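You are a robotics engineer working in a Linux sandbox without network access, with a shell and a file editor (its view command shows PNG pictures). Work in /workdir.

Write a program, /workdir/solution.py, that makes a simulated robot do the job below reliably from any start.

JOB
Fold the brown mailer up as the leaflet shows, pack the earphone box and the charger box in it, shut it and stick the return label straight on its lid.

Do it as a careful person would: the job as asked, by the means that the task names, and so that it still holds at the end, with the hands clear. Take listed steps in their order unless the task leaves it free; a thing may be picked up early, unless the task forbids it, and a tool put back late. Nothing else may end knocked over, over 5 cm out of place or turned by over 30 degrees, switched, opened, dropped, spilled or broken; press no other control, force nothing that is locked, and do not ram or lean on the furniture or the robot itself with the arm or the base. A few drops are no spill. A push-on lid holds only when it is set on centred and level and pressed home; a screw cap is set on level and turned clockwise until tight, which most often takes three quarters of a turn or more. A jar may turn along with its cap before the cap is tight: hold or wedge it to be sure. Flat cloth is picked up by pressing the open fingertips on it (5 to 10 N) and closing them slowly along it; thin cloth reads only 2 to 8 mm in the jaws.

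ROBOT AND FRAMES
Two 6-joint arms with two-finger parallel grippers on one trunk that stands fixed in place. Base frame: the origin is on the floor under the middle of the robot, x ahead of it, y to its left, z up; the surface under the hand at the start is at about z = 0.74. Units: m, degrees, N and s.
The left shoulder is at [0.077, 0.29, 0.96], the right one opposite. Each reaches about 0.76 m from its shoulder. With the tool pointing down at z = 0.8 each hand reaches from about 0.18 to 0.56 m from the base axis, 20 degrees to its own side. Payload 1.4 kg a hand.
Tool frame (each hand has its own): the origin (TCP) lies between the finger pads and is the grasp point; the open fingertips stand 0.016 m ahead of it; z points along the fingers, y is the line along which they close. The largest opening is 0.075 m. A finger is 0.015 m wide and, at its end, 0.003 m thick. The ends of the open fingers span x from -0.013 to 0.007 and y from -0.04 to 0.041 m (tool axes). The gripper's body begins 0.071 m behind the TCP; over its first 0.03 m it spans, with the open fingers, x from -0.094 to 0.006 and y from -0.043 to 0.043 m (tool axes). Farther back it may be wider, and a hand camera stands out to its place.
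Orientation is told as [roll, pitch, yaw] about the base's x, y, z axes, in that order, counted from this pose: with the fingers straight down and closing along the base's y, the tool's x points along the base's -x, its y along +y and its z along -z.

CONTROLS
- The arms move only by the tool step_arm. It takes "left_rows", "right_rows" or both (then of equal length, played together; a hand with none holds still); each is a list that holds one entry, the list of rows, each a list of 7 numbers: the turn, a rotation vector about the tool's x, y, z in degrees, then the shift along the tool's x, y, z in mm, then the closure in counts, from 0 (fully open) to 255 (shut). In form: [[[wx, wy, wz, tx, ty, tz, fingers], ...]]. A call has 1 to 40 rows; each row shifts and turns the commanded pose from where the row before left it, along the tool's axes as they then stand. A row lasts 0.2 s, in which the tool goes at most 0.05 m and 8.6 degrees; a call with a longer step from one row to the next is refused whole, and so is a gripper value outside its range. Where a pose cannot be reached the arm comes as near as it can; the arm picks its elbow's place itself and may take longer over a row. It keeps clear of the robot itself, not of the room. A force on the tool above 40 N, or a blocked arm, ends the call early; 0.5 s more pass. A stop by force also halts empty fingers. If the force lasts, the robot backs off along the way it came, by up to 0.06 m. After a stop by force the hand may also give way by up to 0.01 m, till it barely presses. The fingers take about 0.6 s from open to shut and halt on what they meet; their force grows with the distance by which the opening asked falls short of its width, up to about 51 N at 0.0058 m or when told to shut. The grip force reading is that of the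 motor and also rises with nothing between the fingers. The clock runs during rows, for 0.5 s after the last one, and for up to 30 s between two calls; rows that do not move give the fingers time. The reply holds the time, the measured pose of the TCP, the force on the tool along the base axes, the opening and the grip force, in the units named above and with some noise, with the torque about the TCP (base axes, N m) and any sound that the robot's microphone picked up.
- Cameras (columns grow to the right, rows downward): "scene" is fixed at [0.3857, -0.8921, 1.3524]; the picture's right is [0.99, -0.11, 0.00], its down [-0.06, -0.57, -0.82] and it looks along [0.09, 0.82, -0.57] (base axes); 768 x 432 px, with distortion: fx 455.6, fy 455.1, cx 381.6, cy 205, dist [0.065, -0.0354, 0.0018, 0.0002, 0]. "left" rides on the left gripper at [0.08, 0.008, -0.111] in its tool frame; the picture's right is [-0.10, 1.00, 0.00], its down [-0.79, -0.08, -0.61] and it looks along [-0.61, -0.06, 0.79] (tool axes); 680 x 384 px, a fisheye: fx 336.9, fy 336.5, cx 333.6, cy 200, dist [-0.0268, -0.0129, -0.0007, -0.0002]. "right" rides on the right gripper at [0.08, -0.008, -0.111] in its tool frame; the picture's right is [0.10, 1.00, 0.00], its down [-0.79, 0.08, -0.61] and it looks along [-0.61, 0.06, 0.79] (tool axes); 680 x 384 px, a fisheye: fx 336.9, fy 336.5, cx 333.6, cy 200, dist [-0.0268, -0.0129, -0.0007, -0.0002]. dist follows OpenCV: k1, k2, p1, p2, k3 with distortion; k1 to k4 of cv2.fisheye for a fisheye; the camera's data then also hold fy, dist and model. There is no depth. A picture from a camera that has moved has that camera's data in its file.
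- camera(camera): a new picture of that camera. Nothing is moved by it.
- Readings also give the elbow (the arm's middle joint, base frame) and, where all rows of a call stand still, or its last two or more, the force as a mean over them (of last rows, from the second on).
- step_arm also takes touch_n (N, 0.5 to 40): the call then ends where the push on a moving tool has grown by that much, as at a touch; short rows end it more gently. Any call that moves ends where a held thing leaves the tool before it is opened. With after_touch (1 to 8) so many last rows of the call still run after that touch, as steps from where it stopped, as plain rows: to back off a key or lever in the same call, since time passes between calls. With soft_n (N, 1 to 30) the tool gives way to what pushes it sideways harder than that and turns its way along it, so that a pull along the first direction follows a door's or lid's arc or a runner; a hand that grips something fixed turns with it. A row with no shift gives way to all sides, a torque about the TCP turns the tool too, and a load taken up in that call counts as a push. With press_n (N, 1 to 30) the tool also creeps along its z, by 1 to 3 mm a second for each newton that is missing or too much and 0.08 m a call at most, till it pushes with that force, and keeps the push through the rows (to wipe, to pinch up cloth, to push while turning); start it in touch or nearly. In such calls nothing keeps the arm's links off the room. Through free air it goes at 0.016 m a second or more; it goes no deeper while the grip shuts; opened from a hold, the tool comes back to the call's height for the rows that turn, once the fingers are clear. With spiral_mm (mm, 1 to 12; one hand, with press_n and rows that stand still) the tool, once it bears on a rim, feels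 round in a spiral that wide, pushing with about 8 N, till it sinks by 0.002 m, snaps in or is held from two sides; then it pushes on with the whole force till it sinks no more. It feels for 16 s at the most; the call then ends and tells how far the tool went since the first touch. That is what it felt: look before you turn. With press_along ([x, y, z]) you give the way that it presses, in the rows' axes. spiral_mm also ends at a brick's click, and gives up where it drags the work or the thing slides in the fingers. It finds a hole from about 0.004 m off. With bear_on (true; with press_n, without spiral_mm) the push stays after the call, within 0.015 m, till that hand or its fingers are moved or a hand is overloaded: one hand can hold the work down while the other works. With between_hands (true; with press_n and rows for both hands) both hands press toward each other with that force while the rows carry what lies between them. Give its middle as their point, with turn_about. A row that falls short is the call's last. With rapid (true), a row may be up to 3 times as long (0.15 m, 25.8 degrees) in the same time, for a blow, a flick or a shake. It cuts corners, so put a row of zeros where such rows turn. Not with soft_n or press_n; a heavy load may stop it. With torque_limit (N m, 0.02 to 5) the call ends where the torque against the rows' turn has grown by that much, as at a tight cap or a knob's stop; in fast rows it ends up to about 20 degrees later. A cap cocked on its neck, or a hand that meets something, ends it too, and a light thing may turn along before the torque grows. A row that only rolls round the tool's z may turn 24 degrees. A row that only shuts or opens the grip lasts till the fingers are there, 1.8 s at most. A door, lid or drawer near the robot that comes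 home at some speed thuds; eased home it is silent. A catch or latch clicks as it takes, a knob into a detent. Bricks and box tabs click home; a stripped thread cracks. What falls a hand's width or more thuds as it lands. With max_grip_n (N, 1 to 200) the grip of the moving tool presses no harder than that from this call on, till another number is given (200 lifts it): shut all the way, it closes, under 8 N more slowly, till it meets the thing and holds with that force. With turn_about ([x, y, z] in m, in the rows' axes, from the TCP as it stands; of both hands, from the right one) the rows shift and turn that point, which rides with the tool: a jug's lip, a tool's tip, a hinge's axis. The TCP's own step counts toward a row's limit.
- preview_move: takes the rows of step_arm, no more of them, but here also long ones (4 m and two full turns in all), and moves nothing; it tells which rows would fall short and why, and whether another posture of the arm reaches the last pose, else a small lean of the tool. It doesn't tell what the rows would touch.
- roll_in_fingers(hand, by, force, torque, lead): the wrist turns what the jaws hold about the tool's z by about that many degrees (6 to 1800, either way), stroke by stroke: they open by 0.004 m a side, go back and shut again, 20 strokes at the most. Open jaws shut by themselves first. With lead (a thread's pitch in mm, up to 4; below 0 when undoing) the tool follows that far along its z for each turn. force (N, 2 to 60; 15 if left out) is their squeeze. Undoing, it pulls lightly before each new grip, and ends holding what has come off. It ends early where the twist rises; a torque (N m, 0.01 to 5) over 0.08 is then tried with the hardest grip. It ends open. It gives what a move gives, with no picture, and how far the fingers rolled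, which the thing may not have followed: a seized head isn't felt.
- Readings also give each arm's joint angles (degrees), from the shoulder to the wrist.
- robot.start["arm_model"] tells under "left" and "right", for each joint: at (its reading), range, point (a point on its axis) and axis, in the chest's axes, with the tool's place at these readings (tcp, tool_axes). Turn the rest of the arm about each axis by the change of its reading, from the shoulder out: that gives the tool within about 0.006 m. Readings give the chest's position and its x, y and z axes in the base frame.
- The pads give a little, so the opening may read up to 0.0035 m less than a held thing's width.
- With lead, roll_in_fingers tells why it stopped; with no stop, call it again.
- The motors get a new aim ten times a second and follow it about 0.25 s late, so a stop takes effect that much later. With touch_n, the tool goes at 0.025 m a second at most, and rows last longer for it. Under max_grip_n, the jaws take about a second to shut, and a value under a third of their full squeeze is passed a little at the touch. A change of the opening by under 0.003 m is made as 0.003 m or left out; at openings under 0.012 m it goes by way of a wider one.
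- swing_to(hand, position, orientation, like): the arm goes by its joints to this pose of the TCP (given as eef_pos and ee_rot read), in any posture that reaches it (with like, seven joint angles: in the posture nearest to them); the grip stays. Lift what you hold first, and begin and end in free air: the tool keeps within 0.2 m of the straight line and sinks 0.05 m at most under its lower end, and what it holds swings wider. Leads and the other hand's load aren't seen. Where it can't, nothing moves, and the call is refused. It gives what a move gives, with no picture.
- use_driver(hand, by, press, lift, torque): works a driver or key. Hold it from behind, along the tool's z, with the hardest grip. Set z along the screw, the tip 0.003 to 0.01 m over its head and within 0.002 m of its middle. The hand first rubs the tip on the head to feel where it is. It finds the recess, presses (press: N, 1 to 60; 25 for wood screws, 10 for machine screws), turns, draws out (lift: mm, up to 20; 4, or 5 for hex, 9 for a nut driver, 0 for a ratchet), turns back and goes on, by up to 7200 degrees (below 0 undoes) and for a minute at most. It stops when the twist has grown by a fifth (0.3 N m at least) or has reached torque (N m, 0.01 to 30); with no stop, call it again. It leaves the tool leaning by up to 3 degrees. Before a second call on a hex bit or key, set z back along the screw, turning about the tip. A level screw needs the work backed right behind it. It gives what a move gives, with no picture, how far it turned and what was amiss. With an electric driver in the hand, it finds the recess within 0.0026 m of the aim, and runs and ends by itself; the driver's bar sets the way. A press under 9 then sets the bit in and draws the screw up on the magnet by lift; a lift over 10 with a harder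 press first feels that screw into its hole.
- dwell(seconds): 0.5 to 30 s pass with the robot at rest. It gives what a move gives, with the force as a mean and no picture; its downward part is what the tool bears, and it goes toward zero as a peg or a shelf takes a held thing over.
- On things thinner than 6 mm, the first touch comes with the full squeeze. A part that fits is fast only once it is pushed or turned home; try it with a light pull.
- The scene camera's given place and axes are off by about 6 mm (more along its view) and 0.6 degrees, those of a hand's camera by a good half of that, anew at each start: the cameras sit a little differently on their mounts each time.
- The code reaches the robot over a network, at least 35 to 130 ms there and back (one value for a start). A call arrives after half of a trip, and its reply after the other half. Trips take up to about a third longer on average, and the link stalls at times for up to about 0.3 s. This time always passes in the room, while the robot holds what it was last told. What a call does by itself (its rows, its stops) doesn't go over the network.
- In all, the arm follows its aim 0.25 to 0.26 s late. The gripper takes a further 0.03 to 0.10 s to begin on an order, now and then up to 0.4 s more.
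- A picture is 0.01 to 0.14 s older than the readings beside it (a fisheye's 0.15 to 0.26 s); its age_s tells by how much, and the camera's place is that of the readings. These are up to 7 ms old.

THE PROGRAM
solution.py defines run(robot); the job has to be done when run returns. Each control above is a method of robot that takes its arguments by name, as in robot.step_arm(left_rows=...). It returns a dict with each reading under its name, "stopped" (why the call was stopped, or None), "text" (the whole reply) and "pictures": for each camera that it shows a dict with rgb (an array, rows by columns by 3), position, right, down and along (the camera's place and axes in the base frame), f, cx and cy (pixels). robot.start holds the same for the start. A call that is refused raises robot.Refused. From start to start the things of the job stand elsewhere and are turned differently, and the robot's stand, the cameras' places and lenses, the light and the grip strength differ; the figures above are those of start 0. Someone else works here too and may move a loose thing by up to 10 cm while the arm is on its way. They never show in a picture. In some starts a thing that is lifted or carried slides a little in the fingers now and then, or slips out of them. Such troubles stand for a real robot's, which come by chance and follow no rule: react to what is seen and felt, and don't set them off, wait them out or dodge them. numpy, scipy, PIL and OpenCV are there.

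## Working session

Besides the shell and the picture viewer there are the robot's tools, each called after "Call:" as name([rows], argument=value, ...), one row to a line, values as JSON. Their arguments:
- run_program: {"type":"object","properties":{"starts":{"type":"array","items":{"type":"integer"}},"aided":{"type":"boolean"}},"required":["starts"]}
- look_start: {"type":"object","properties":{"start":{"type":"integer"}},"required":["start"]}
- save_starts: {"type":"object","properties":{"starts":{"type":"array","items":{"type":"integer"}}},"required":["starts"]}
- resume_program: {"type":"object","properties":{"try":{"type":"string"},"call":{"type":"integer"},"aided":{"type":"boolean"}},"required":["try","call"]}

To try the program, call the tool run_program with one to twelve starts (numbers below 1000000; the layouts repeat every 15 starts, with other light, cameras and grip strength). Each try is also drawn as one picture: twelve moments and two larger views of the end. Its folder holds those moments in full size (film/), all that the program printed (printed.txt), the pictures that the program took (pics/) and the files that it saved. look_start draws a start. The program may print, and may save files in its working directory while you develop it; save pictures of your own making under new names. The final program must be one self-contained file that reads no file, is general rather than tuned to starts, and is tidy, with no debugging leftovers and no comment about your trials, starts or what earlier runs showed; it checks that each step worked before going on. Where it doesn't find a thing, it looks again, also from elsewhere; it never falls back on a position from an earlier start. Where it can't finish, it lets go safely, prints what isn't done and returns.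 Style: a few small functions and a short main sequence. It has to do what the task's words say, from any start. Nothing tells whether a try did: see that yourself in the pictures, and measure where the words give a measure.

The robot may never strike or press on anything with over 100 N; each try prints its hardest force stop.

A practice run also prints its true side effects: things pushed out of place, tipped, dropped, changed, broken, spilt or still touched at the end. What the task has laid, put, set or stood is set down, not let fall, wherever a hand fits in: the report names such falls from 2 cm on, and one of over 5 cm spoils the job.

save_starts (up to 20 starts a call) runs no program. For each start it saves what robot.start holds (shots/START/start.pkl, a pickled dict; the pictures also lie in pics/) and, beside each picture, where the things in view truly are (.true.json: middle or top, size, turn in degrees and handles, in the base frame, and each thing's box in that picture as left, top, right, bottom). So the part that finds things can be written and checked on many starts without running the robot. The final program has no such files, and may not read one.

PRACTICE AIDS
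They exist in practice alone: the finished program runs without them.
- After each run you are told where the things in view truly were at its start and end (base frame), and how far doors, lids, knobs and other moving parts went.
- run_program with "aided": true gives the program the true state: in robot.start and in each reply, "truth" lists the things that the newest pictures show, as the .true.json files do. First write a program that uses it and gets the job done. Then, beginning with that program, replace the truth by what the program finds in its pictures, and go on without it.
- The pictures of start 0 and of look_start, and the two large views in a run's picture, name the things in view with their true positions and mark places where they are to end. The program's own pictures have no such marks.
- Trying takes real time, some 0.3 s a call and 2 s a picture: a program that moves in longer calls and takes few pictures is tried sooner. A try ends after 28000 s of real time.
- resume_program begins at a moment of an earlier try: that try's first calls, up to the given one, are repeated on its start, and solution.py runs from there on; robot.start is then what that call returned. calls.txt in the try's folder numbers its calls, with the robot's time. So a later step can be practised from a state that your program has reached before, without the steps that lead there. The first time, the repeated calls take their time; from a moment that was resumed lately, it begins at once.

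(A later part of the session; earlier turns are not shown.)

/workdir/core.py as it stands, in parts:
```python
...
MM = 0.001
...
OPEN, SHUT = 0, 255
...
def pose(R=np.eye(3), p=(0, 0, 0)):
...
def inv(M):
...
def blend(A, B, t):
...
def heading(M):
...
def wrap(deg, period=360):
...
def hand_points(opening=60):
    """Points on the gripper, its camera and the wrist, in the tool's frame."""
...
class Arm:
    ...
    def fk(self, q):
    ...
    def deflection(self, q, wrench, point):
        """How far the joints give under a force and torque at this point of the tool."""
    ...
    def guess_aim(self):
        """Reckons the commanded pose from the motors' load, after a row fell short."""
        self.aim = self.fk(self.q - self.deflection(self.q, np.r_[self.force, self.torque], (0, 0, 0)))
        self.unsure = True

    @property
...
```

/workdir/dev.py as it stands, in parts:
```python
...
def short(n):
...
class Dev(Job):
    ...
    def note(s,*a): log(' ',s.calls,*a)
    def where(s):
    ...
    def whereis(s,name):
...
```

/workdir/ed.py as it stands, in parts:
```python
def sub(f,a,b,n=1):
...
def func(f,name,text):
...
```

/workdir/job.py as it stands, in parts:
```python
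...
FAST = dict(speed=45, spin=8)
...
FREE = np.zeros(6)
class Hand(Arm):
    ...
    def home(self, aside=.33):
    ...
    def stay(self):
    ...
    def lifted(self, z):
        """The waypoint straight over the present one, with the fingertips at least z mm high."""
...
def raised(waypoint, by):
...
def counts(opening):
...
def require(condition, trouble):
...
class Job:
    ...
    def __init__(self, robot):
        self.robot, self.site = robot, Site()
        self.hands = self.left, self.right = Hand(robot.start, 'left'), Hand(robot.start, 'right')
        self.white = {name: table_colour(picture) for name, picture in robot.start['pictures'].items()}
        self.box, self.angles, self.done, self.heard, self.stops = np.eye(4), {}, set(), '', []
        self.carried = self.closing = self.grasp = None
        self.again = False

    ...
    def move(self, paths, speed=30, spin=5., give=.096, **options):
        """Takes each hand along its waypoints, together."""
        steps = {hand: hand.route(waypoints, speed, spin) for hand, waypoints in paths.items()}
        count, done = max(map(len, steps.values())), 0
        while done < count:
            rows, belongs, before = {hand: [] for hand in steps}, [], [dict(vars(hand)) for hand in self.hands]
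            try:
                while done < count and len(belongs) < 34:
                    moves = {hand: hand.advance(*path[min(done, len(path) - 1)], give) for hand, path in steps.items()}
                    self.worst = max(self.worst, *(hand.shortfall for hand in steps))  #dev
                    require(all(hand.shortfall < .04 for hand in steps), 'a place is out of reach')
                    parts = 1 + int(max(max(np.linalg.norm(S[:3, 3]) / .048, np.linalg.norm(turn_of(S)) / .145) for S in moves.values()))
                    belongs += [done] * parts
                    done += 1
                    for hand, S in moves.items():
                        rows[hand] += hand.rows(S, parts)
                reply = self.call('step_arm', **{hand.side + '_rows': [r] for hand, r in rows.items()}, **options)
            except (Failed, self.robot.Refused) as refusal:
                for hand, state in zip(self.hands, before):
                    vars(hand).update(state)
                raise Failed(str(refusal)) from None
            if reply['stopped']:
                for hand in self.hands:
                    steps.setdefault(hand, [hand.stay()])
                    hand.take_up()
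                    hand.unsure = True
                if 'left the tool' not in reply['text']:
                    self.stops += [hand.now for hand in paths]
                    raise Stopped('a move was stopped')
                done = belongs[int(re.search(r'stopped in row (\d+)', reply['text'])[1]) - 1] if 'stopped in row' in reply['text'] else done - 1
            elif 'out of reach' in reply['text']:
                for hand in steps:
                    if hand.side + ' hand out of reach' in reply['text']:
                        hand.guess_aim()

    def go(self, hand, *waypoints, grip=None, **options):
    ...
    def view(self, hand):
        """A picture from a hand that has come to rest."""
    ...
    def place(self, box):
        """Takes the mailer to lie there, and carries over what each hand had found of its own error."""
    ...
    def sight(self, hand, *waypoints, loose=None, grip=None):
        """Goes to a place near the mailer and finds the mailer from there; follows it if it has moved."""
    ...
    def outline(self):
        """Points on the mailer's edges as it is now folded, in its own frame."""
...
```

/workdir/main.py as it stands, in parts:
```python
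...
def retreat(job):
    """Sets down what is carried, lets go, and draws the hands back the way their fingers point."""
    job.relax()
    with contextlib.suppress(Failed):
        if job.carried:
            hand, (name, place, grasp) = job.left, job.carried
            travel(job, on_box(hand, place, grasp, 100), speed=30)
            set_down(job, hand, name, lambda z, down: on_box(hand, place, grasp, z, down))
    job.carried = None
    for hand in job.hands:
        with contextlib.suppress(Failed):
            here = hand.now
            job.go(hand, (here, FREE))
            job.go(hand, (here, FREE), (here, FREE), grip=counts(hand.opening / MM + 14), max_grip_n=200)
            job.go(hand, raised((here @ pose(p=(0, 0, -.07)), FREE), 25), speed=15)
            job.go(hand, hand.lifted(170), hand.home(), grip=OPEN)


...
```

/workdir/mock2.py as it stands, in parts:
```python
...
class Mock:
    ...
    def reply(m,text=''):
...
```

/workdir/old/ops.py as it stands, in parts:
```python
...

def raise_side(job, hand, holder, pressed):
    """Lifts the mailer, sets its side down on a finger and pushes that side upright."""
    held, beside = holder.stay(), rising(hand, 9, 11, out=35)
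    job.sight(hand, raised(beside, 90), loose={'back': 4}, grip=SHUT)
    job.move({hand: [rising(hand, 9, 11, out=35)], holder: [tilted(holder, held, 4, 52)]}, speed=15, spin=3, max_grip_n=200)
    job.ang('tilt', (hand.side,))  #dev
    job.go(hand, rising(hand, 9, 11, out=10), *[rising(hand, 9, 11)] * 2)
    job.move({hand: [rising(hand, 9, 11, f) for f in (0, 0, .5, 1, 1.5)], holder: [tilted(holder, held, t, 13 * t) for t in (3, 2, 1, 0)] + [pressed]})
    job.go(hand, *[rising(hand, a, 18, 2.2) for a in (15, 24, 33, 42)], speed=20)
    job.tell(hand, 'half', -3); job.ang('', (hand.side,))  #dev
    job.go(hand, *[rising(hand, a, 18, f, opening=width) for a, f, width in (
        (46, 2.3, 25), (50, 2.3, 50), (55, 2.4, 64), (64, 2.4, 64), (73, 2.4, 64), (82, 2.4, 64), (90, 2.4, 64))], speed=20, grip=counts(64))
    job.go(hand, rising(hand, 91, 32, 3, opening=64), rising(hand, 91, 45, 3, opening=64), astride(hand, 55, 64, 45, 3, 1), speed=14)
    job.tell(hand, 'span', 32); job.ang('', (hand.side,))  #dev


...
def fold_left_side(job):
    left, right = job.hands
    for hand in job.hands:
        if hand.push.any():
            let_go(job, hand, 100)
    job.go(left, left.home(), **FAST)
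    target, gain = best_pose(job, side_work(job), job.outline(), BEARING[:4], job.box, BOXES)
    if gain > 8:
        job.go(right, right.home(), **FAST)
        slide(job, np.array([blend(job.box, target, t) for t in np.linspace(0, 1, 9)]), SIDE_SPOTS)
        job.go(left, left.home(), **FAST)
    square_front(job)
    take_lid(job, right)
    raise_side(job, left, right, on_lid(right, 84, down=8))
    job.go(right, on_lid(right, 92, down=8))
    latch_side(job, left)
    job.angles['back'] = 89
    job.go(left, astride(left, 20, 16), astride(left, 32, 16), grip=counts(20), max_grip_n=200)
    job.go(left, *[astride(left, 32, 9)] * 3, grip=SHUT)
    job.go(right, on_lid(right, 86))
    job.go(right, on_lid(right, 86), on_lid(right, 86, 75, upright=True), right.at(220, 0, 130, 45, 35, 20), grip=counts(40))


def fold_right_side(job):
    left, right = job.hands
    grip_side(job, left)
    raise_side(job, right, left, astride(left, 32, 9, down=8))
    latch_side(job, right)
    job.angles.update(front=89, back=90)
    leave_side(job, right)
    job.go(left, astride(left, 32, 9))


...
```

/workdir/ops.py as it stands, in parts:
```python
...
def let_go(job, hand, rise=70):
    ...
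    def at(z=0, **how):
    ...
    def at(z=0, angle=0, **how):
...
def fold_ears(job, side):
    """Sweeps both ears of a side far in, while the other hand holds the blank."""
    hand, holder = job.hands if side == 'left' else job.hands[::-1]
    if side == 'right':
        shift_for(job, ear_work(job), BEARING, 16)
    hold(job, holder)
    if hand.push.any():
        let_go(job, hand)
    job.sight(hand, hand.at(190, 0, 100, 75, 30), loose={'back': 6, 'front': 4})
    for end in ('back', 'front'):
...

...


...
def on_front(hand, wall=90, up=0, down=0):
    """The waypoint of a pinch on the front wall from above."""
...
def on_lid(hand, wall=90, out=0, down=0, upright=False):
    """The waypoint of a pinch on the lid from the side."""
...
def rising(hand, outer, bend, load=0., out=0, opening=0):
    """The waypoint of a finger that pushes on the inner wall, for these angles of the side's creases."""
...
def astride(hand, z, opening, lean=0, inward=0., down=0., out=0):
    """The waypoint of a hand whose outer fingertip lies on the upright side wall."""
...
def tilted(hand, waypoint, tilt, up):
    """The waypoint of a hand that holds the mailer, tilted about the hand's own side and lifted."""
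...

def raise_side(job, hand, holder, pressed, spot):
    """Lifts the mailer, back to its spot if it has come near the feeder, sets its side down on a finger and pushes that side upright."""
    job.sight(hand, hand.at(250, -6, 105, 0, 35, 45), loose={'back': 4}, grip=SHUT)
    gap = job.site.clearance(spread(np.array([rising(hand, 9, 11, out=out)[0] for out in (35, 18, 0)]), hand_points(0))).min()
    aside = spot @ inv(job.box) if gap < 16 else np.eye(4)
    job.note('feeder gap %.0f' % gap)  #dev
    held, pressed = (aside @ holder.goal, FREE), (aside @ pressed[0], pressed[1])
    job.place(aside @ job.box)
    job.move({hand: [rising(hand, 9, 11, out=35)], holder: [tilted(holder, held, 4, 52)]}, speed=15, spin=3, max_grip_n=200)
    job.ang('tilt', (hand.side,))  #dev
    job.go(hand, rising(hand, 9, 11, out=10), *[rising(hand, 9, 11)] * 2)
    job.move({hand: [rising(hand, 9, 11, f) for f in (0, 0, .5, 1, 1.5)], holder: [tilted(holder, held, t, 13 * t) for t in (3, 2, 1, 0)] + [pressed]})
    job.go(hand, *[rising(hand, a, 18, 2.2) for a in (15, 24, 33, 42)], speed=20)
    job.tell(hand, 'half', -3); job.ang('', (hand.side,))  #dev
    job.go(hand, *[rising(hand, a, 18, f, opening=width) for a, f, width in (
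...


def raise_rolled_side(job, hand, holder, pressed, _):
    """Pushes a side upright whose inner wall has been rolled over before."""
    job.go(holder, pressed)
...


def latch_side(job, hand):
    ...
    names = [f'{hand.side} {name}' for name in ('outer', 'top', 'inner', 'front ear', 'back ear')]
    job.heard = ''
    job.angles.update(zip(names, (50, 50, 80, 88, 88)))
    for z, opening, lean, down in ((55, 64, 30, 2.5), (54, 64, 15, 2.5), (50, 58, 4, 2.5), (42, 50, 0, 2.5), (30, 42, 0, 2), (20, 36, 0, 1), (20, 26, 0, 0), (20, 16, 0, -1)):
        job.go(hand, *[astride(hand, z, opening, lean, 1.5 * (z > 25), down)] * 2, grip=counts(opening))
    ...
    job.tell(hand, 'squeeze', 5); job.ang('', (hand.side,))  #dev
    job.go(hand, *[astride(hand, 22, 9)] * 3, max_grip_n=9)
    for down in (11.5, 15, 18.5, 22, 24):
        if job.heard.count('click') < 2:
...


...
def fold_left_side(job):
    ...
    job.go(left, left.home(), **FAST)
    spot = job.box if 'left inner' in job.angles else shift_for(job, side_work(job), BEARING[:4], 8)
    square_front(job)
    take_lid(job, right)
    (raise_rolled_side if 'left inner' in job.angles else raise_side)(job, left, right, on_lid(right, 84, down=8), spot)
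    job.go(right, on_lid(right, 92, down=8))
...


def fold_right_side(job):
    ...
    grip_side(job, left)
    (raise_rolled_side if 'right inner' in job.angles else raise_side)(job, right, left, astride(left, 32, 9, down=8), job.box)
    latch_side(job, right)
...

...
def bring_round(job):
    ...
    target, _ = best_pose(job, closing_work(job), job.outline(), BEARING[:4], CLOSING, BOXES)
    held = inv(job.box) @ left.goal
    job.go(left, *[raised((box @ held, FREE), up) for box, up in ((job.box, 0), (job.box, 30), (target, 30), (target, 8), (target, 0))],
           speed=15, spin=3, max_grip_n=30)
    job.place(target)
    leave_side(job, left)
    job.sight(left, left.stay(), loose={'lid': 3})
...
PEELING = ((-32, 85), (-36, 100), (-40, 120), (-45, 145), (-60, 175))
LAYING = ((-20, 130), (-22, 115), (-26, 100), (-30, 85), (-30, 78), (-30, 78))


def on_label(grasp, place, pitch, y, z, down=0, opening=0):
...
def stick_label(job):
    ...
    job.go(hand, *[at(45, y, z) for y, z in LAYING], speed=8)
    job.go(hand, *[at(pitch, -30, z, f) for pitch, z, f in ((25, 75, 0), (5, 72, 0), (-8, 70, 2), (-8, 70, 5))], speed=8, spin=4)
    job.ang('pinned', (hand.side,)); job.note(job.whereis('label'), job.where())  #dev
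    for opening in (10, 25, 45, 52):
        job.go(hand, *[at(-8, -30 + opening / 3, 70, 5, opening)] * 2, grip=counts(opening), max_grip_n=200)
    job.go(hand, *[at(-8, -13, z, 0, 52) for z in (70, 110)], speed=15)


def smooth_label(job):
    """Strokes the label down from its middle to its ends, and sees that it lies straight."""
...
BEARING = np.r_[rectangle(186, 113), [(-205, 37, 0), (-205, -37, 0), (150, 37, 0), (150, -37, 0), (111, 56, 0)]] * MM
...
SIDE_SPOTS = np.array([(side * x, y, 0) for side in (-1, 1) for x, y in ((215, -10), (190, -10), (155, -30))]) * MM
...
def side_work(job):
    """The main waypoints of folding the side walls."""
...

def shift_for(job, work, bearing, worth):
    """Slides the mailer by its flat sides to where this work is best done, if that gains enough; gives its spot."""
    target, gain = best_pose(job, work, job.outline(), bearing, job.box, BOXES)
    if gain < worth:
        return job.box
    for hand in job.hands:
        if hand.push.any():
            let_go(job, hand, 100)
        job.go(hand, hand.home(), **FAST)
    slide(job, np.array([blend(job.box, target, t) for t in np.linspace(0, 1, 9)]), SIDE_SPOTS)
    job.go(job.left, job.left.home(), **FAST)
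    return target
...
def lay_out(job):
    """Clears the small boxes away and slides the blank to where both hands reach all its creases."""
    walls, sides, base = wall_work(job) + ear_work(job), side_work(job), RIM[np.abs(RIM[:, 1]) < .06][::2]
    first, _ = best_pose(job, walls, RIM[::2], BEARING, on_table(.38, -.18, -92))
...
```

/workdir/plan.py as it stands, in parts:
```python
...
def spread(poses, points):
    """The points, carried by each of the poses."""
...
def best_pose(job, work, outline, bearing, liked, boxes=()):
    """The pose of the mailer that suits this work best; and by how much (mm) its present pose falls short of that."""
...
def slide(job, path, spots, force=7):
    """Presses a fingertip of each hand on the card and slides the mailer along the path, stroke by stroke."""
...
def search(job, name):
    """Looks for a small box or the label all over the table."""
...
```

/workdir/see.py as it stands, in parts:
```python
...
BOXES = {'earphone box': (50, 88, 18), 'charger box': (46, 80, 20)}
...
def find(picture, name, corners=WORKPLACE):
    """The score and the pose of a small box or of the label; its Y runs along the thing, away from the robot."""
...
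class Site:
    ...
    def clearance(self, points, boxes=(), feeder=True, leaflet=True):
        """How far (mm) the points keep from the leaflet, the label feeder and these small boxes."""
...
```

```bash
cd /workdir && cp core.py job.py ops.py plan.py main.py old/ && python3 - <<'E'
from ed import *
sub('job.py',"""            rows, belongs, before = {hand: [] for hand in steps}, [], [dict(vars(hand)) for hand in self.hands]
""","""            rows, belongs, aims, before = {hand: [] for hand in steps}, [], [], [dict(vars(hand)) for hand in self.hands]
""")
sub('job.py',"""                    belongs += [done] * parts
""","""                    belongs += [done] * parts
                    aims += [{hand: hand.aim for hand in steps}] * parts
""")
sub('job.py',"""            elif 'out of reach' in reply['text']:
                for hand in steps:
                    if hand.side + ' hand out of reach' in reply['text']:
                        hand.guess_aim()
""","""            elif short := re.search(r'row (\\d+): .*?short by ([\\d.]+)', reply['text']):
                for hand, aim in aims[int(short[1]) - 1].items():
                    hand.aim, hand.unsure = aim, True
                    if hand.side + ' hand out of reach' in reply['text']:
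                        hand.guess_aim()
                require(float(short[2]) < .015 or any(hand.push.any() for hand in steps), 'a place is out of reach')
                done = belongs[int(short[1]) - 1] + 1
""")
sub('core.py',"""        self.aim = self.fk(self.q - self.deflection(self.q, np.r_[self.force, self.torque], (0, 0, 0)))
        self.unsure = True
""","""        self.aim = self.fk(self.q - self.deflection(self.q, np.r_[self.force, self.torque], (0, 0, 0)))
""")
sub('job.py',"self.carried = self.closing = self.grasp = None","self.carried = self.landing = self.closing = self.grasp = None")
sub('main.py',"""    with contextlib.suppress(Failed):
        if job.carried:""","""    with contextlib.suppress(Failed):
        if job.landing:
            job.go(*job.landing, speed=15)
        if job.carried:""")
sub('main.py',"    job.carried = None\n","    job.carried = job.landing = None\n")
sub('ops.py','''def raise_side(job, hand, holder, pressed, spot):
    """Lifts the mailer, back to its spot if it has come near the feeder, sets its side down on a finger and pushes that side upright."""
    job.sight(hand, hand.at(250, -6, 105, 0, 35, 45), loose={'back': 4}, grip=SHUT)
    gap = job.site.clearance(spread(np.array([rising(hand, 9, 11, out=out)[0] for out in (35, 18, 0)]), hand_points(0))).min()
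    aside = spot @ inv(job.box) if gap < 16 else np.eye(4)
    job.note('feeder gap %.0f' % gap)  #dev
    held, pressed = (aside @ holder.goal, FREE), (aside @ pressed[0], pressed[1])
    job.place(aside @ job.box)
''','''def raise_side(job, hand, holder, pressed):
    """Lifts the mailer, to a better spot if need be, sets its side down on a finger and pushes that side upright."""
    job.sight(hand, hand.at(250, -6, 105, 0, 35, 45), loose={'back': 4, hand.side + ' outer': (0, 45) if job.again else 2}, grip=SHUT)
    spot, gain = best_pose(job, side_work(job, hand), job.outline(), BEARING[:4], job.box, BOXES)
    aside = spot @ inv(job.box) if gain > 7 else np.eye(4)
    held, pressed = (aside @ holder.goal, FREE), (aside @ pressed[0], pressed[1])
    job.place(aside @ job.box)
    job.landing = holder, held
''')
sub('ops.py',"""+ [pressed]})
""","""+ [pressed]})
    job.landing = None
""")
sub('ops.py',"def raise_rolled_side(job, hand, holder, pressed, _):","def raise_rolled_side(job, hand, holder, pressed):")
sub('ops.py',"""    job.heard = ''
    job.angles.update(zip(names, (50, 50, 80, 88, 88)))
""","""    job.heard = ''
""")
sub('ops.py',"""    job.go(hand, *[astride(hand, 22, 9)] * 3, max_grip_n=9)
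""","""    require(hand.opening > .0065, f'the {hand.side} side has not rolled over')
    job.angles.update(zip(names, (50, 50, 80, 88, 88)))
    job.go(hand, *[astride(hand, 22, 9)] * 3, max_grip_n=9)
""")
sub('ops.py',"""    spot = job.box if 'left inner' in job.angles else shift_for(job, side_work(job), BEARING[:4], 8)
""","""    if 'left inner' not in job.angles:
        shift_for(job, side_work(job, left, right), BEARING[:4], 8)
""")
sub('ops.py',"on_lid(right, 84, down=8), spot)","on_lid(right, 84, down=8))")
sub('ops.py',"astride(left, 32, 9, down=8), job.box)","astride(left, 32, 9, down=8))")
sub('ops.py',"""    held = inv(job.box) @ left.goal
    job.go(left, *[raised((box @ held, FREE), up) for box, up in ((job.box, 0), (job.box, 30), (target, 30), (target, 8), (target, 0))],
           speed=15, spin=3, max_grip_n=30)
    job.place(target)
""","""    here, there = left.stay(), (target @ inv(job.box) @ left.goal, FREE)
    job.landing = left, here
    job.go(left, raised(here, 0), raised(here, 30), raised(there, 30), raised(there, 8), there, speed=15, spin=3, max_grip_n=30)
    job.landing = None
    job.place(target)
""")
func('ops.py','side_work','''def side_work(job, *hands):
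    """The main waypoints of folding these hands' side walls."""
    left, right = job.hands
    holding = (right, [on_front(right, 93), on_lid(right, 84), tilted(right, on_lid(right, 84), 4, 45)]) if left in hands else (left, [astride(left, 32, 9, down=8)])
    return [holding] + [(hand, [rising(hand, 9, 11, out=35), rising(hand, 9, 11), rising(hand, 42, 18), rising(hand, 90, 18, opening=64), astride(hand, 55, 64, 45),
                                astride(hand, 20, 20), astride(hand, 20, 9, down=11)]) for hand in hands]
''')
sub('ops.py',"side_work(job), RIM","side_work(job, *job.hands), RIM")
func('ops.py','shift_for','''def shift_for(job, work, bearing, worth):
    """Slides the mailer by its flat sides to where this work is best done, if that gains enough."""
    target, gain = best_pose(job, work, job.outline(), bearing, job.box, BOXES)
    if gain > worth:
        for hand in job.hands:
            if hand.push.any():
                let_go(job, hand, 100)
            job.go(hand, hand.home(), **FAST)
        slide(job, np.array([blend(job.box, target, t) for t in np.linspace(0, 1, 9)]), SIDE_SPOTS)
        job.go(job.left, job.left.home(), **FAST)
''')
sub('ops.py',"((25, 75, 0), (5, 72, 0), (-8, 70, 2), (-8, 70, 5))], speed=8, spin=4)","((25, 75, 0), (10, 72, 0), (3, 70, 2), (3, 70, 5))], speed=8, spin=4)")
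sub('ops.py',"""    for opening in (10, 25, 45, 52):
        job.go(hand, *[at(-8, -30 + opening / 3, 70, 5, opening)] * 2, grip=counts(opening), max_grip_n=200)
""","""    for pitch, opening in ((-3, 10), (-8, 25), (-8, 45), (-8, 52)):
        job.go(hand, *[at(pitch, -30 + opening / 3, 70, 5, opening)] * 2, grip=counts(opening), max_grip_n=200)
""")
func('ops.py','smooth_label','''def find_stuck(job, hand):
    """The score and the pose of the label on the lid."""
    job.sight(hand, hand.lifted(150), hand.at(90, 0, 150, 90, 20), grip=OPEN)
    picture, middle = job.view(hand), hand.box[:2, 3]
    score, seen = find({**picture, 'pose': pose(p=(0, 0, 6 * MM)) @ picture['pose']}, 'stuck label', (middle - .08, middle + .08))
    job.note('stuck %.2f' % score, (inv(hand.box) @ seen)[:2, 3] / MM, '%.1f' % heading(inv(hand.box) @ seen), job.whereis('label'), job.where())  #dev
    return score, inv(hand.box) @ seen


def smooth_label(job):
    """Presses the label down all over, from its middle to its ends, and sees that it lies flat and straight."""
    hand = job.right
    job.go(job.left, job.left.lifted(150), job.left.home(), **FAST)
    score, seen = find_stuck(job, hand)
    require(score > .4, 'the label is not on the lid')
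    x0, y0 = seen[:2, 3] / MM
    dabs = [hand.at(x0 + x, np.clip(y0 + y, -46, 46), z, 90, 15, push=(0, 0, -down))
            for x, y in DABS for z, down in ((76, 0), (70, 3), (70, 7), (70, 7), (72, 0), (76, 0))]
    job.go(hand, raised(dabs[0], 45), raised(dabs[0], 8), *dabs, grip=SHUT, max_grip_n=200)
    score, seen = find_stuck(job, hand)
    job.go(hand, hand.home(), **FAST)
    require(score > .7 and abs(wrap(heading(seen), 180)) < 8, 'the label does not lie flat and straight')
''')
sub('ops.py',"""(-30, 78), (-30, 78))
""","""(-30, 78), (-30, 78))
DABS = ((-14, 7), (14, 7), (14, 21), (-14, 21), (-14, 35), (14, 35), (14, -7), (-14, -7), (-14, -21), (14, -21), (14, -35), (-14, -35))
""")
E
cat ed.py | head -20; sh mocks.sh "11" "0" ; tail -3 /tmp/mock/log11.txt; grep -h "NEAR\|FAILED\|Error" /tmp/mock/log11.txt /tmp/mock/log0.txt | head
```

```text
def sub(f,a,b,n=1):
    s=open(f).read(); assert s.count(a)>=1,(f,a); assert n==0 or s.count(a)==1,('many',f,a); open(f,'w').write(s.replace(a,b))
def func(f,name,text):
    # replaces a whole top-level function
    import re
    s=open(f).read(); m=re.search(r'^def %s\(.*?(?=^\S|\Z)'%name,s[0:],re.S|re.M) 
    i=s.index('\ndef %s('%name)+1; m=re.search(r'\n\n+(?=\S)',s[i:]); j=i+m.start() if m else len(s.rstrip())
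    open(f,'w').write(s[:i]+text.strip('\n')+s[j:])
11 t 603 calls 478 real 61 
0 t 612 calls 487 real 68 
  477 stuck 0.97 [17.9  2. ] -0.5  
== DONE smooth the label (cpu 1) 602.9999999999995
ALL DONE
```

```bash
cd /workdir && cat solution.py && cat sm.sh
```

```text
import os; os.environ['OMP_NUM_THREADS']=os.environ['OPENBLAS_NUM_THREADS']='1'
import sys; sys.path.insert(0,'/workdir')
import dev
def run(robot):
    dev.steps(dev.begin(robot),None,tries=2)
# summary of a run's logs
for d in runs/$1_*; do echo "$d: $(grep -c . $d/log.txt) lines, last done: $(grep DONE $d/log.txt | tail -1 | cut -c9-70)"; grep "FAILED\|Traceback\|Error" $d/log.txt | cut -c1-170; done
```

Call:
run_program(starts=[236,243,247,234], aided=true)

```text
start 236: the program ran to its end; ended at 814 s after 610 calls; force stops 3, the hardest at 40 N; side effects: none; picture: runs/082_start236/film.png
truly, at the start (base frame, m): brown mailer middle [0.47, -0.292, 0.741], turned -104.0 degrees; earphone box middle [0.393, -0.038, 0.749], turned 127.0 degrees; brown mailer inside top [0.474, -0.293, 0.743], turned -104.0 degrees; charger box middle [0.489, 0.068, 0.75], turned -168.0 degrees; return label middle [0.656, -0.058, 0.815], turned -83.0 degrees; brown mailer front wall middle [0.383, -0.271, 0.741], turned to 0.0 degrees (shut 90.0, open 0.0); brown mailer left front ear middle [0.411, -0.159, 0.741], turned to -0.0 degrees (shut 90.0, open 0.0); brown mailer right front ear middle [0.356, -0.383, 0.741], turned to -0.0 degrees (shut 90.0, open 0.0); brown mailer left outer wall middle [0.5, -0.169, 0.741], turned to -0.0 degrees (shut 90.0, open 0.0); brown mailer left wall top middle [0.509, -0.133, 0.741], turned to 0.0 degrees (shut 90.0, open 0.0);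 brown mailer right outer wall middle [0.44, -0.416, 0.741], turned to -0.0 degrees (shut 90.0, open 0.0); brown mailer left inner wall middle [0.518, -0.098, 0.741], turned to 0.0 degrees (shut 90.0, open 0.0); brown mailer right wall top middle [0.431, -0.451, 0.741], turned to 0.0 degrees (shut 90.0, open 0.0); brown mailer back wall middle [0.558, -0.314, 0.741], turned to -0.0 degrees (shut 90.0, open 0.0); brown mailer left back ear middle [0.584, -0.202, 0.741], turned to 0.0 degrees (shut 90.0, open 0.0); brown mailer right inner wall middle [0.422, -0.487, 0.741], turned to 0.0 degrees (shut 90.0, open 0.0)
truly, at the end (base frame, m): return label middle [0.399, -0.121, 0.808], turned -104.0 degrees; brown mailer right wall top middle [0.382, -0.187, 0.809], turned to 81.0 degrees (shut 90.0, open 0.0); brown mailer right outer wall middle [0.381, -0.19, 0.775], turned to 89.7 degrees (shut 90.0, open 0.0); brown mailer right inner wall middle [0.383, -0.184, 0.777], turned to 98.3 degrees (shut 90.0, open 0.0); brown mailer right lid wing middle [0.387, -0.174, 0.782], turned to 103.0 degrees (shut 90.0, open 0.0); brown mailer lid middle [0.405, -0.1, 0.806], turned to 91.5 degrees (shut 90.0, open 0.0); brown mailer front wall middle [0.35, -0.086, 0.775], turned to 89.3 degrees (shut 90.0, open 0.0); brown mailer tuck flap middle [0.353, -0.087, 0.774], turned to 88.1 degrees (shut 90.0, open 0.0); brown mailer back wall middle [0.459, -0.114, 0.775], turned to 90.9 degrees (shut 90.0, open 0.0); brown mailer left wall top middle [0.427, -0.013, 0.809], turned to 81.1 degrees (shut 90.0, open 0.0); brown mailer left outer wall middle [0.428, -0.009, 0.775], turned to 89.6 degrees (shut 90.0, open 0.0); brown mailer left inner wall middle [0.426, -0.016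, 0.777], turned to 98.2 degrees (shut 90.0, open 0.0); orange day flag middle [0.682, 0.305, 0.77], turned -90.0 degrees; purple day flag middle [0.682, 0.367, 0.77], turned -90.0 degrees; green day flag middle [0.682, 0.243, 0.77], turned -90.0 degrees
truly, parts that move: brown mailer front wall turns from 90 (shut) to 0 (open) degrees: 0 at the start, -0.1 to 158.8 on the way, 89.3 at the end; brown mailer left front ear turns from 90 (shut) to 0 (open) degrees: -0 at the start, -59.6 to 167.1 on the way, 89.5 at the end; brown mailer right front ear turns from 90 (shut) to 0 (open) degrees: -0 at the start, -59.6 to 172 on the way, 89.5 at the end; brown mailer left outer wall turns from 90 (shut) to 0 (open) degrees: -0 at the start, -0.2 to 90.4 on the way, 89.6 at the end; brown mailer left wall top turns from 90 (shut) to 0 (open) degrees: 0 at the start, -0.6 to 99.4 on the way, 81.1 at the end; brown mailer right outer wall turns from 90 (shut) to 0 (open) degrees: -0 at the start, -0.1 to 90.4 on the way, 89.7 at the end; brown mailer left inner wall turns from 90 (shut) to 0 (open) degrees: 0 at the start, 0 to 110.7 on the way, 98.2 at the end; brown mailer right wall top turns from 90 (shut) to 0 (open) degrees: 0 at the start, -0.2 to 99.5 on the way, 81 at the end
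gave up: smooth the label a move was stopped

start 243: the program ran to its end; ended at 407 s after 281 calls; force stops 0; side effects: none; picture: runs/082_start243/film.png
truly, at the start (base frame, m): brown mailer middle [0.429, -0.144, 0.741], turned -165.0 degrees; earphone box middle [0.317, 0.134, 0.749], turned 61.0 degrees; brown mailer inside top [0.43, -0.148, 0.743], turned -165.0 degrees; charger box middle [0.433, 0.067, 0.75], turned 119.0 degrees; return label middle [0.537, 0.072, 0.815], turned -86.0 degrees; brown mailer right outer wall middle [0.307, -0.177, 0.741], turned to -0.0 degrees (shut 90.0, open 0.0); brown mailer right front ear middle [0.295, -0.088, 0.741], turned to -0.0 degrees (shut 90.0, open 0.0); brown mailer right wall top middle [0.271, -0.186, 0.741], turned to -0.0 degrees (shut 90.0, open 0.0); brown mailer right inner wall middle [0.236, -0.195, 0.741], turned to -0.0 degrees (shut 90.0, open 0.0); brown mailer front wall middle [0.406, -0.057, 0.741], turned to 0.0 degrees (shut 90.0, open 0.0); brown mailer right back ear middle [0.341, -0.259, 0.741], turned to 0.0 degrees (shut 90.0, open 0.0); brown mailer back wall middle [0.452, -0.231, 0.741], turned to -0.0 degrees (shut 90.0, open 0.0); brown mailer right lid wing middle [0.372, -0.344, 0.741], turned to 0.0 degrees (shut 90.0, open 0.0); brown mailer left front ear middle [0.518, -0.029, 0.741], turned to -0.0 degrees (shut 90.0, open 0.0); brown mailer left outer wall middle [0.552, -0.112, 0.741], turned to -0.0 degrees (shut 90.0, open 0.0); brown mailer lid middle [0.475, -0.317, 0.741], turned to -0.0 degrees (shut 90.0, open 0.0)
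truly, at the end (base frame, m): brown mailer middle [0.375, -0.269, 0.741], turned -95.0 degrees; earphone box middle [0.318, 0.168, 0.749], turned -40.0 degrees; brown mailer inside top [0.379, -0.269, 0.743], turned -95.0 degrees; charger box middle [0.417, 0.187, 0.75], turned 161.0 degrees; return label middle [0.537, 0.072, 0.815], turned -86.0 degrees; brown mailer right inner wall middle [0.356, -0.468, 0.742], turned to -0.3 degrees (shut 90.0, open 0.0); brown mailer right wall top middle [0.359, -0.432, 0.742], turned to -0.2 degrees (shut 90.0, open 0.0); brown mailer right front ear middle [0.301, -0.377, 0.773], turned to -1.3 degrees (shut 90.0, open 0.0); brown mailer right outer wall middle [0.363, -0.395, 0.742], turned to 0.2 degrees (shut 90.0, open 0.0); brown mailer right lid wing middle [0.5, -0.388, 0.834], turned to -0.6 degrees (shut 90.0, open 0.0); brown mailer right back ear middle [0.441, -0.391, 0.766], turned to -1.1 degrees (shut 90.0, open 0.0); brown mailer front wall middle [0.312, -0.263, 0.774], turned to 79.1 degrees (shut 90.0, open 0.0); brown mailer lid middle [0.51, -0.282, 0.834], turned to -0.8 degrees (shut 90.0, open 0.0); brown mailer back wall middle [0.453, -0.276, 0.767], turned to 49.6 degrees (shut 90.0, open 0.0); brown mailer tuck flap middle [0.566, -0.287, 0.898], turned to -0.0 degrees (shut 90.0, open 0.0); green day flag middle [0.632, 0.343, 0.77], turned -90.0 degrees
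truly, parts that move: brown mailer right outer wall turns from 90 (shut) to 0 (open) degrees: -0 at the start, -0 to 0.4 on the way, 0.2 at the end; brown mailer right front ear turns from 90 (shut) to 0 (open) degrees: -0 at the start, -10.5 to 0.3 on the way, -1.3 at the end; brown mailer right wall top turns from 90 (shut) to 0 (open) degrees: -0 at the start, -0.2 to 0.6 on the way, -0.2 at the end; brown mailer right inner wall turns from 90 (shut) to 0 (open) degrees: -0 at the start, -0.3 to 0.1 on the way, -0.3 at the end; brown mailer front wall turns from 90 (shut) to 0 (open) degrees: 0 at the start, 0 to 141.1 on the way, 79.1 at the end; brown mailer right back ear turns from 90 (shut) to 0 (open) degrees: 0 at the start, -1.2 to 0.1 on the way, -1.1 at the end; brown mailer back wall turns from 90 (shut) to 0 (open) degrees: -0 at the start, -0 to 134.6 on the way, 49.6 at the end; brown mailer right lid wing turns from 90 (shut) to 0 (open) degrees: 0 at the start, -1.6 to 3 on the way, -0.6 at the end
gave up: stand the back wall up the mailer is not to be seen

start 247: the program ran to its end; ended at 856 s after 590 calls; force stops 2, the hardest at 40 N; side effects: none; picture: runs/082_start247/film.png
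truly, at the start (base frame, m): brown mailer middle [0.441, -0.231, 0.741], turned -48.0 degrees; earphone box middle [0.361, 0.089, 0.749], turned -93.0 degrees; brown mailer inside top [0.444, -0.228, 0.743], turned -48.0 degrees; charger box middle [0.452, 0.084, 0.75], turned 148.0 degrees; return label middle [0.624, 0.099, 0.815], turned -120.0 degrees; brown mailer left outer wall middle [0.356, -0.136, 0.741], turned to -0.0 degrees (shut 90.0, open 0.0); brown mailer left front ear middle [0.298, -0.204, 0.741], turned to -0.0 degrees (shut 90.0, open 0.0); brown mailer left wall top middle [0.331, -0.109, 0.741], turned to -0.0 degrees (shut 90.0, open 0.0); brown mailer left inner wall middle [0.307, -0.082, 0.741], turned to 0.0 degrees (shut 90.0, open 0.0); brown mailer front wall middle [0.374, -0.291, 0.741], turned to 0.0 degrees (shut 90.0, open 0.0); brown mailer left back ear middle [0.43, -0.086, 0.741], turned to 0.0 degrees (shut 90.0, open 0.0); brown mailer back wall middle [0.508, -0.17, 0.741], turned to -0.0 degrees (shut 90.0, open 0.0); brown mailer left lid wing middle [0.502, -0.032, 0.741], turned to 0.0 degrees (shut 90.0, open 0.0); brown mailer right front ear middle [0.451, -0.376, 0.741], turned to -0.0 degrees (shut 90.0, open 0.0); brown mailer right outer wall middle [0.525, -0.325, 0.741], turned to -0.0 degrees (shut 90.0, open 0.0); brown mailer lid middle [0.573, -0.112, 0.741], turned to -0.0 degrees (shut 90.0, open 0.0)
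truly, at the end (base frame, m): return label middle [0.417, -0.112, 0.808], turned -93.0 degrees; brown mailer right wall top middle [0.41, -0.179, 0.809], turned to 81.3 degrees (shut 90.0, open 0.0); brown mailer right outer wall middle [0.41, -0.182, 0.775], turned to 89.6 degrees (shut 90.0, open 0.0); brown mailer right inner wall middle [0.411, -0.175, 0.777], turned to 98.0 degrees (shut 90.0, open 0.0); brown mailer lid middle [0.417, -0.089, 0.806], turned to 91.4 degrees (shut 90.0, open 0.0); brown mailer front wall middle [0.36, -0.085, 0.775], turned to 89.3 degrees (shut 90.0, open 0.0); brown mailer tuck flap middle [0.363, -0.085, 0.774], turned to 88.2 degrees (shut 90.0, open 0.0); brown mailer left wall top middle [0.423, 0.001, 0.809], turned to 82.0 degrees (shut 90.0, open 0.0); brown mailer left outer wall middle [0.423, 0.004, 0.775], turned to 89.6 degrees (shut 90.0, open 0.0); brown mailer left inner wall middle [0.423, -0.003, 0.776], turned to 97.3 degrees (shut 90.0, open 0.0); orange day flag middle [0.682, 0.355, 0.77], turned -90.0 degrees; green day flag middle [0.682, 0.293, 0.77], turned -90.0 degrees; purple day flag middle [0.682, 0.417, 0.77], turned -90.0 degrees
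truly, parts that move: brown mailer left outer wall turns from 90 (shut) to 0 (open) degrees: -0 at the start, -0.7 to 90.4 on the way, 89.6 at the end; brown mailer left front ear turns from 90 (shut) to 0 (open) degrees: -0 at the start, -60.4 to 163.6 on the way, 89.5 at the end; brown mailer left wall top turns from 90 (shut) to 0 (open) degrees: -0 at the start, -0.5 to 99.3 on the way, 82 at the end; brown mailer left inner wall turns from 90 (shut) to 0 (open) degrees: 0 at the start, 0 to 109.5 on the way, 97.3 at the end; brown mailer front wall turns from 90 (shut) to 0 (open) degrees: 0 at the start, -0.1 to 158.9 on the way, 89.3 at the end; brown mailer left back ear turns from 90 (shut) to 0 (open) degrees: 0 at the start, -19.4 to 142.5 on the way, 89.5 at the end; brown mailer back wall turns from 90 (shut) to 0 (open) degrees: -0 at the start, -0 to 146.1 on the way, 91 at the end; brown mailer left lid wing turns from 90 (shut) to 0 (open) degrees: 0 at the start, -1.1 to 172 on the way, 99.9 at the end

start 234: the program ran to its end; ended at 892 s after 626 calls; force stops 2, the hardest at 40 N; side effects: none; picture: runs/082_start234/film.png
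truly, at the start (base frame, m): brown mailer middle [0.342, -0.126, 0.741], turned -66.0 degrees; earphone box middle [0.225, 0.214, 0.749], turned -97.0 degrees; brown mailer inside top [0.345, -0.124, 0.743], turned -66.0 degrees; charger box middle [0.411, 0.144, 0.75], turned -121.0 degrees; return label middle [0.518, 0.157, 0.815], turned -102.0 degrees; brown mailer front wall middle [0.26, -0.163, 0.741], turned to 0.0 degrees (shut 90.0, open 0.0); brown mailer left outer wall middle [0.289, -0.01, 0.741], turned to -0.0 degrees (shut 90.0, open 0.0); brown mailer back wall middle [0.424, -0.089, 0.741], turned to -0.0 degrees (shut 90.0, open 0.0); brown mailer left front ear middle [0.213, -0.058, 0.741], turned to -0.0 degrees (shut 90.0, open 0.0); brown mailer left back ear middle [0.375, 0.015, 0.741], turned to 0.0 degrees (shut 90.0, open 0.0); brown mailer left wall top middle [0.274, 0.023, 0.741], turned to 0.0 degrees (shut 90.0, open 0.0); brown mailer right outer wall middle [0.394, -0.242, 0.741], turned to -0.0 degrees (shut 90.0, open 0.0); brown mailer left inner wall middle [0.259, 0.056, 0.741], turned to 0.0 degrees (shut 90.0, open 0.0); brown mailer right front ear middle [0.308, -0.267, 0.741], turned to -0.0 degrees (shut 90.0, open 0.0); brown mailer right back ear middle [0.47, -0.194, 0.741], turned to 0.0 degrees (shut 90.0, open 0.0); brown mailer lid middle [0.504, -0.052, 0.741], turned to -0.0 degrees (shut 90.0, open 0.0)
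truly, at the end (base frame, m): return label middle [0.369, -0.077, 0.808], turned -91.0 degrees; brown mailer right wall top middle [0.37, -0.15, 0.809], turned to 81.3 degrees (shut 90.0, open 0.0); brown mailer right outer wall middle [0.37, -0.153, 0.775], turned to 89.6 degrees (shut 90.0, open 0.0); brown mailer right inner wall middle [0.37, -0.146, 0.777], turned to 98.0 degrees (shut 90.0, open 0.0); brown mailer right lid wing middle [0.372, -0.136, 0.782], turned to 103.0 degrees (shut 90.0, open 0.0); green day flag middle [0.532, 0.343, 0.77], turned -90.0 degrees; orange day flag middle [0.532, 0.405, 0.77], turned -90.0 degrees; purple day flag middle [0.532, 0.467, 0.77], turned -90.0 degrees; brown mailer lid middle [0.372, -0.059, 0.806], turned to 91.4 degrees (shut 90.0, open 0.0); brown mailer front wall middle [0.315, -0.058, 0.775], turned to 89.3 degrees (shut 90.0, open 0.0); brown mailer tuck flap middle [0.318, -0.058, 0.774], turned to 88.2 degrees (shut 90.0, open 0.0); brown mailer left wall top middle [0.373, 0.031, 0.809], turned to 82.7 degrees (shut 90.0, open 0.0); flag stand middle [0.572, 0.405, 0.751], turned -90.0 degrees; brown mailer left outer wall middle [0.373, 0.034, 0.775], turned to 89.6 degrees (shut 90.0, open 0.0); brown mailer left inner wall middle [0.373, 0.027, 0.776], turned to 96.6 degrees (shut 90.0, open 0.0); brown mailer back wall middle [0.428, -0.06, 0.775], turned to 91.0 degrees (shut 90.0, open 0.0)
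truly, parts that move: brown mailer front wall turns from 90 (shut) to 0 (open) degrees: 0 at the start, 0 to 159.6 on the way, 89.3 at the end; brown mailer left outer wall turns from 90 (shut) to 0 (open) degrees: -0 at the start, -0.1 to 90.4 on the way, 89.6 at the end; brown mailer back wall turns from 90 (shut) to 0 (open) degrees: -0 at the start, -0 to 146.3 on the way, 91 at the end; brown mailer left front ear turns from 90 (shut) to 0 (open) degrees: -0 at the start, -62.4 to 165.8 on the way, 89.5 at the end; brown mailer left back ear turns from 90 (shut) to 0 (open) degrees: 0 at the start, -19.7 to 135.4 on the way, 89.5 at the end; brown mailer left wall top turns from 90 (shut) to 0 (open) degrees: 0 at the start, -0.5 to 99.2 on the way, 82.7 at the end; brown mailer right outer wall turns from 90 (shut) to 0 (open) degrees: -0 at the start, -0.1 to 90.4 on the way, 89.6 at the end; brown mailer left inner wall turns from 90 (shut) to 0 (open) degrees: 0 at the start, -0.4 to 105.8 on the way, 96.6 at the end
```

```bash
cd /workdir && sh sm.sh 082 && awk '/DONE lay the blank/{f=1} f' runs/082_start243/log.txt | cut -c1-200; grep "best pose" runs/082_start243/log.txt
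```

```text
runs/082_start234: 266 lines, last done: 
!! FAILED 566 a move was stopped ['stick_label:609', 'go:149', 'move:40', 'move:136']
!! FAILED 598 a move was stopped ['smooth_label:631', 'go:149', 'move:40', 'move:136']
runs/082_start236: 256 lines, last done: stick the label on (cpu 1) resume at 572 t 761.7
!! FAILED 374 the charger box has slipped out ['pack:392', 'require:85']
!! FAILED 548 a move was stopped ['stick_label:609', 'go:149', 'move:40', 'move:136']
!! FAILED 580 a move was stopped ['smooth_label:631', 'go:149', 'move:40', 'move:136']
!! FAILED 599 a move was stopped ['smooth_label:631', 'go:149', 'move:40', 'move:136']
runs/082_start243: 116 lines, last done: stand the front wall up (cpu 2) resume at 224 t 317.6
!! FAILED 239 the mailer is not to be seen ['fold_back:153', 'sight:244']
!! FAILED 267 the mailer is not to be seen ['fold_back:146', 'sight:244']
runs/082_start247: 250 lines, last done: 
!! FAILED 531 a move was stopped ['stick_label:609', 'go:149', 'move:40', 'move:136']
!! FAILED 563 a move was stopped ['smooth_label:631', 'go:149', 'move:40', 'move:136']
== DONE lay the blank out (cpu 14) resume at 130 t 184.8
look 133 l  286 0.97 d [-4.4 -1.6 -0.5] box [ 383. -277.] -95 true [ 384. -273.] -94.0 
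look 137 r  140 0.76 d [-1.3 -0.1  1. ] box [ 383. -278.] -94 true [ 384. -273.] -94.0 
look 140 r  141 0.73 d [-1.9  0.4 -0.7] box [ 382. -278.] -95 true [ 384. -273.] -94.0 
  143 dip 3.1 on edge -0.92 26 [109.1 122.3  -4.2] [109.6  58.4  -1.4] [-0.8  2.1 22.4]
  144 dip 3.3 on edge 0.17 26 [109.3 122.6  -4.3] [109.7  58.7  -1.3] [-0.  -3.3 23. ]
  145 dip 3.1 on edge -0.96 26 [109.3 122.5  -4.1] [109.8  58.6  -1.3] [-0.9  2.2 22.6]
  146 dip 3.3 on edge 0.17 26 [109.1 122.7  -4.3] [109.6  58.8  -1.3] [-0.3 -4.1 23.4]
edge     147 r tip [109.  121.2  -4.3] goal [111.  117.8  -0.5] F [ 0.1 -1.2 23.1] op 58.9
  NOTE 148 211.3 ['stopped in row 10 (right hand): the held thing left the tool; the commanded pose is now the measured one']
top      149 r tip [105.7  56.3   2.4] goal [111.   78.2  26.3] F [0.1 3.2 5.7] op 0.0
DESYNC   154 r tip [129.2  -3.  105.8] goal [130.1   0.3 110.1] F [ 0.1 -0.1 -0.2] op 69.5
look 156 r  163 0.73 d [-0.2  3.1  2. ] box [ 382. -281.] -95 true [ 385. -274.] -94.0 back 6(8)
look 159 r  129 0.70 d [ 2.2 -0.2  0.5] box [ 382. -279.] -95 true [ 385. -274.] -94.0 
look 162 r  129 0.68 d [ 0.3 -0.2  0. ] box [ 382. -279.] -94 true [ 385. -274.] -94.0 
  165 dip 3.1 on edge -0.24 26 [110.  120.8  -4.3] [110.   56.8  -1.4] [ 0.5 -1.1 22.4]
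edge     166 r tip [109.8 120.3  -4.2] goal [111.  119.8  -0.4] F [ 0.2  1.4 20.6] op 62.8
top      167 r tip [110.7  96.3  42.3] goal [111.   99.3  48.4] F [ 0.8  1.8 11.7] op 59.6
look 173 r  167 0.76 d [-1.2  0.3 -0.8] box [ 382. -281.] -95 true [ 385. -274.] -94.0 back 18(19)
== DONE crease the back wall (cpu 2) resume at 172 t 245.0
look 176 r  80 0.68 d [ 6.5 -1.2  0.4] box [ 384. -275.] -95 true [ 385. -274.] -94.0 
look 179 r  73 0.78 d [ 0.2 -1.3 -0.6] box [ 385. -275.] -95 true [ 385. -274.] -94.0 
  182 dip 3.8 on edge 0.47 21 [  45.1 -132.4   -1.9] [ 45.1 -66.    0.2] [ 0.6  3.3 18.5]
  183 dip 3.5 on edge -1.06 21 [  44.8 -130.5   -1.3] [ 44.8 -64.    0.8] [ 1.6 -2.2 20.7]
  184 dip 3.7 on edge 0.08 21 [  44.5 -132.3   -2.3] [ 44.4 -65.8  -0.2] [-0.5  1.5 20.8]
  185 dip 3.5 on edge -0.26 21 [  44.5 -130.5   -1.5] [ 44.5 -64.    0.7] [ 0.3  0.6 20.9]
edge     186 r tip [  44.2 -125.4   -1.6] goal [  45.  -119.2   -0.9] F [ 0.2 -0.8 19.4] op 59.1
look 190 r  82 0.71 d [-1.7  1.7 -0. ] box [ 384. -277.] -95 true [ 384. -274.] -95.0 
look 193 r  70 0.74 d [ 0.8 -0.5 -0.3] box [ 384. -277.] -95 true [ 384. -274.] -95.0 
  196 dip 3.8 on edge 0.72 21 [  44.1 -128.4   -1.7] [ 44.  -61.9   1.5] [ 1.7  3.3 17.8]
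  197 dip 3.4 on edge -0.36 21 [  44.6 -127.8   -1.6] [ 44.3 -61.3   0.6] [ 1.   1.4 17.9]
edge     198 r tip [  44.7 -124.6   -1.5] goal [  45.  -120.4   -0.7] F [ 0.3 -0.6 18.7] op 61.6
top      199 r tip [ 45.6 -99.5  44. ] goal [  45.  -100.3   49.2] F [-0.6 -1.3 16.8] op 61.4
look 205 r  159 0.73 d [-5.3  2.7  0.6] box [ 381. -281.] -95 true [ 384. -274.] -95.0 front 17(?)
== DONE crease the front wall (cpu 2) resume at 204 t 290.3
look 208 r  140 0.85 d [ 6.1 -0.1  0.4] box [ 382. -275.] -95 true [ 384. -274.] -95.0 front 17(16)
bite     209 r tip [ -18.7 -115.5    6.3] goal [ -20.  -120.7    7.3] F [ 0.2 -4.1  1.5] op 75.0
  210 level 30
over 31 21.3 217 r tip [-15.6 -26.3   6.3] goal [-20.   -4.4  24.7] F [ 0.4 -3.7 25. ] op 75.0
  ANG  218 ([0.406, -0.274, 0.741], -89.0, 0) back=19 front=136 Lfronte=-3 Rfronte=-3
look 222 r  143 0.65 d [-12.3 -49.4  -0.1] box [ 418. -282.] -87 true [ 415. -275.] -87.0 front 84(79) Rfronte -27(-1) Lfronte -28(-1)
look 225 r  133 0.69 d [ 1.3 -0.1  1.6] box [ 418. -282.] -87 true [ 415. -275.] -87.0 front 78(79) Rfronte -2(-1) Lfronte -28(-1)
== DONE stand the front wall up (cpu 2) resume at 224 t 317.6
look 228 r  103 0.75 d [-2.7  6.  -1.3] box [ 412. -284.] -87 true [ 415. -275.] -87.0 back 14(16)
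  228 hook pitch 36
look 231 r  66 0.72 d [ 2.8  0.3 -1.3] box [ 412. -283.] -87 true [ 415. -275.] -87.0 back 14(16)
bite     232 r tip [ 96.  217.9  14.9] goal [ 90.  227.3  25.4] F [2.2 5.2 0.7] op 0.0
  233 level 15
over 13 0.0 234 r tip [68.  16.5  0.4] goal [45.   8.7 32.6] F [-0.6  2.4  1.8] op 0.0
  ANG  235 ([0.383, -0.273, 0.741], -95.0, 0) back=124 lid=3 Rwing=3
  IK SHORT 236 3.0 [('r', array([-19.,  55.,  33.,  87.,  56., -14.]))]
  IK SHORT 237 4.4 [('r', array([ -31.,   39.,   81.,   71.,   62., -111.]))]
  239 second guess (70, np.float64(0.24647887323943662)) (14, np.float64(0.05223880597014925)) [ 287. -321.] -67.03301174536493
look 239 r BAD 70 0.25 d [-0.3 -0.1  0. ] box [ 412. -283.] -87 true [ 375. -272.] -97.0 back 81(?) lid 0(?) front 78(?)
!! FAILED 239 the mailer is not to be seen ['fold_back:153', 'sight:244']
  ANG failed 242 ([0.375, -0.272, 0.742], -97.0, 0) Rwing=1
== failure resume at 238 t 344.4
  IK SHORT 249 3.6 [('r', array([ -35.,   36.,   67.,   87.,   63., -114.]))]
  253 anew 0.55 [ 378. -282.] -105 true [ 375. -271.] -96.0
DESYNC   255 l tip [208.5  -6.8  82.8] goal [205.   -0.1  89.7] F [ 1.6 -2.3 -0.7] op 75.0
look 257 l  120 0.56 d [-8.4 40.4  3.3] box [ 372. -276.] -97 true [ 375. -271.] -96.0 
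look 260 l  134 0.51 d [ 1.5 -0.3 -2. ] box [ 372. -276.] -97 true [ 375. -271.] -96.0 
look 264 r  92 0.62 d [ 1.5 -4.8  3.2] box [ 375. -274.] -96 true [ 375. -271.] -96.0 back 67(?)
  267 second guess (14, np.float64(0.1)) (0, 0) [ 216. -294.] -105.40146028865814
look 267 r BAD 14 0.10 d [0.3 0.2 0.2] box [ 375. -274.] -96 true [ 375. -271.] -96.0 back 67(47)
!! FAILED 267 the mailer is not to be seen ['fold_back:146', 'sight:244']
  ANG failed 270 ([0.375, -0.271, 0.742], -96.0, 0) back=47 lid=-1 Rwing=-2
== failure resume at 266 t 388.7
  281 anew 0.41 [ 474. -246.] -48 true [ 375. -269.] -95.0
GAVE UP stand the back wall up the mailer is not to be seen
  73 best pose [ 380. -280.] -95 cost 16 now 344 room -2 @20 clear 15 support 29 free 39
  73 best pose [ 390. -180.] -100 cost 4 now 247 room 10 @16 clear 18 support 70 free 14
  73 best pose [390. -60.] -95 cost 0 now 358 room 14 @10 clear 20 support 78 free 35
```

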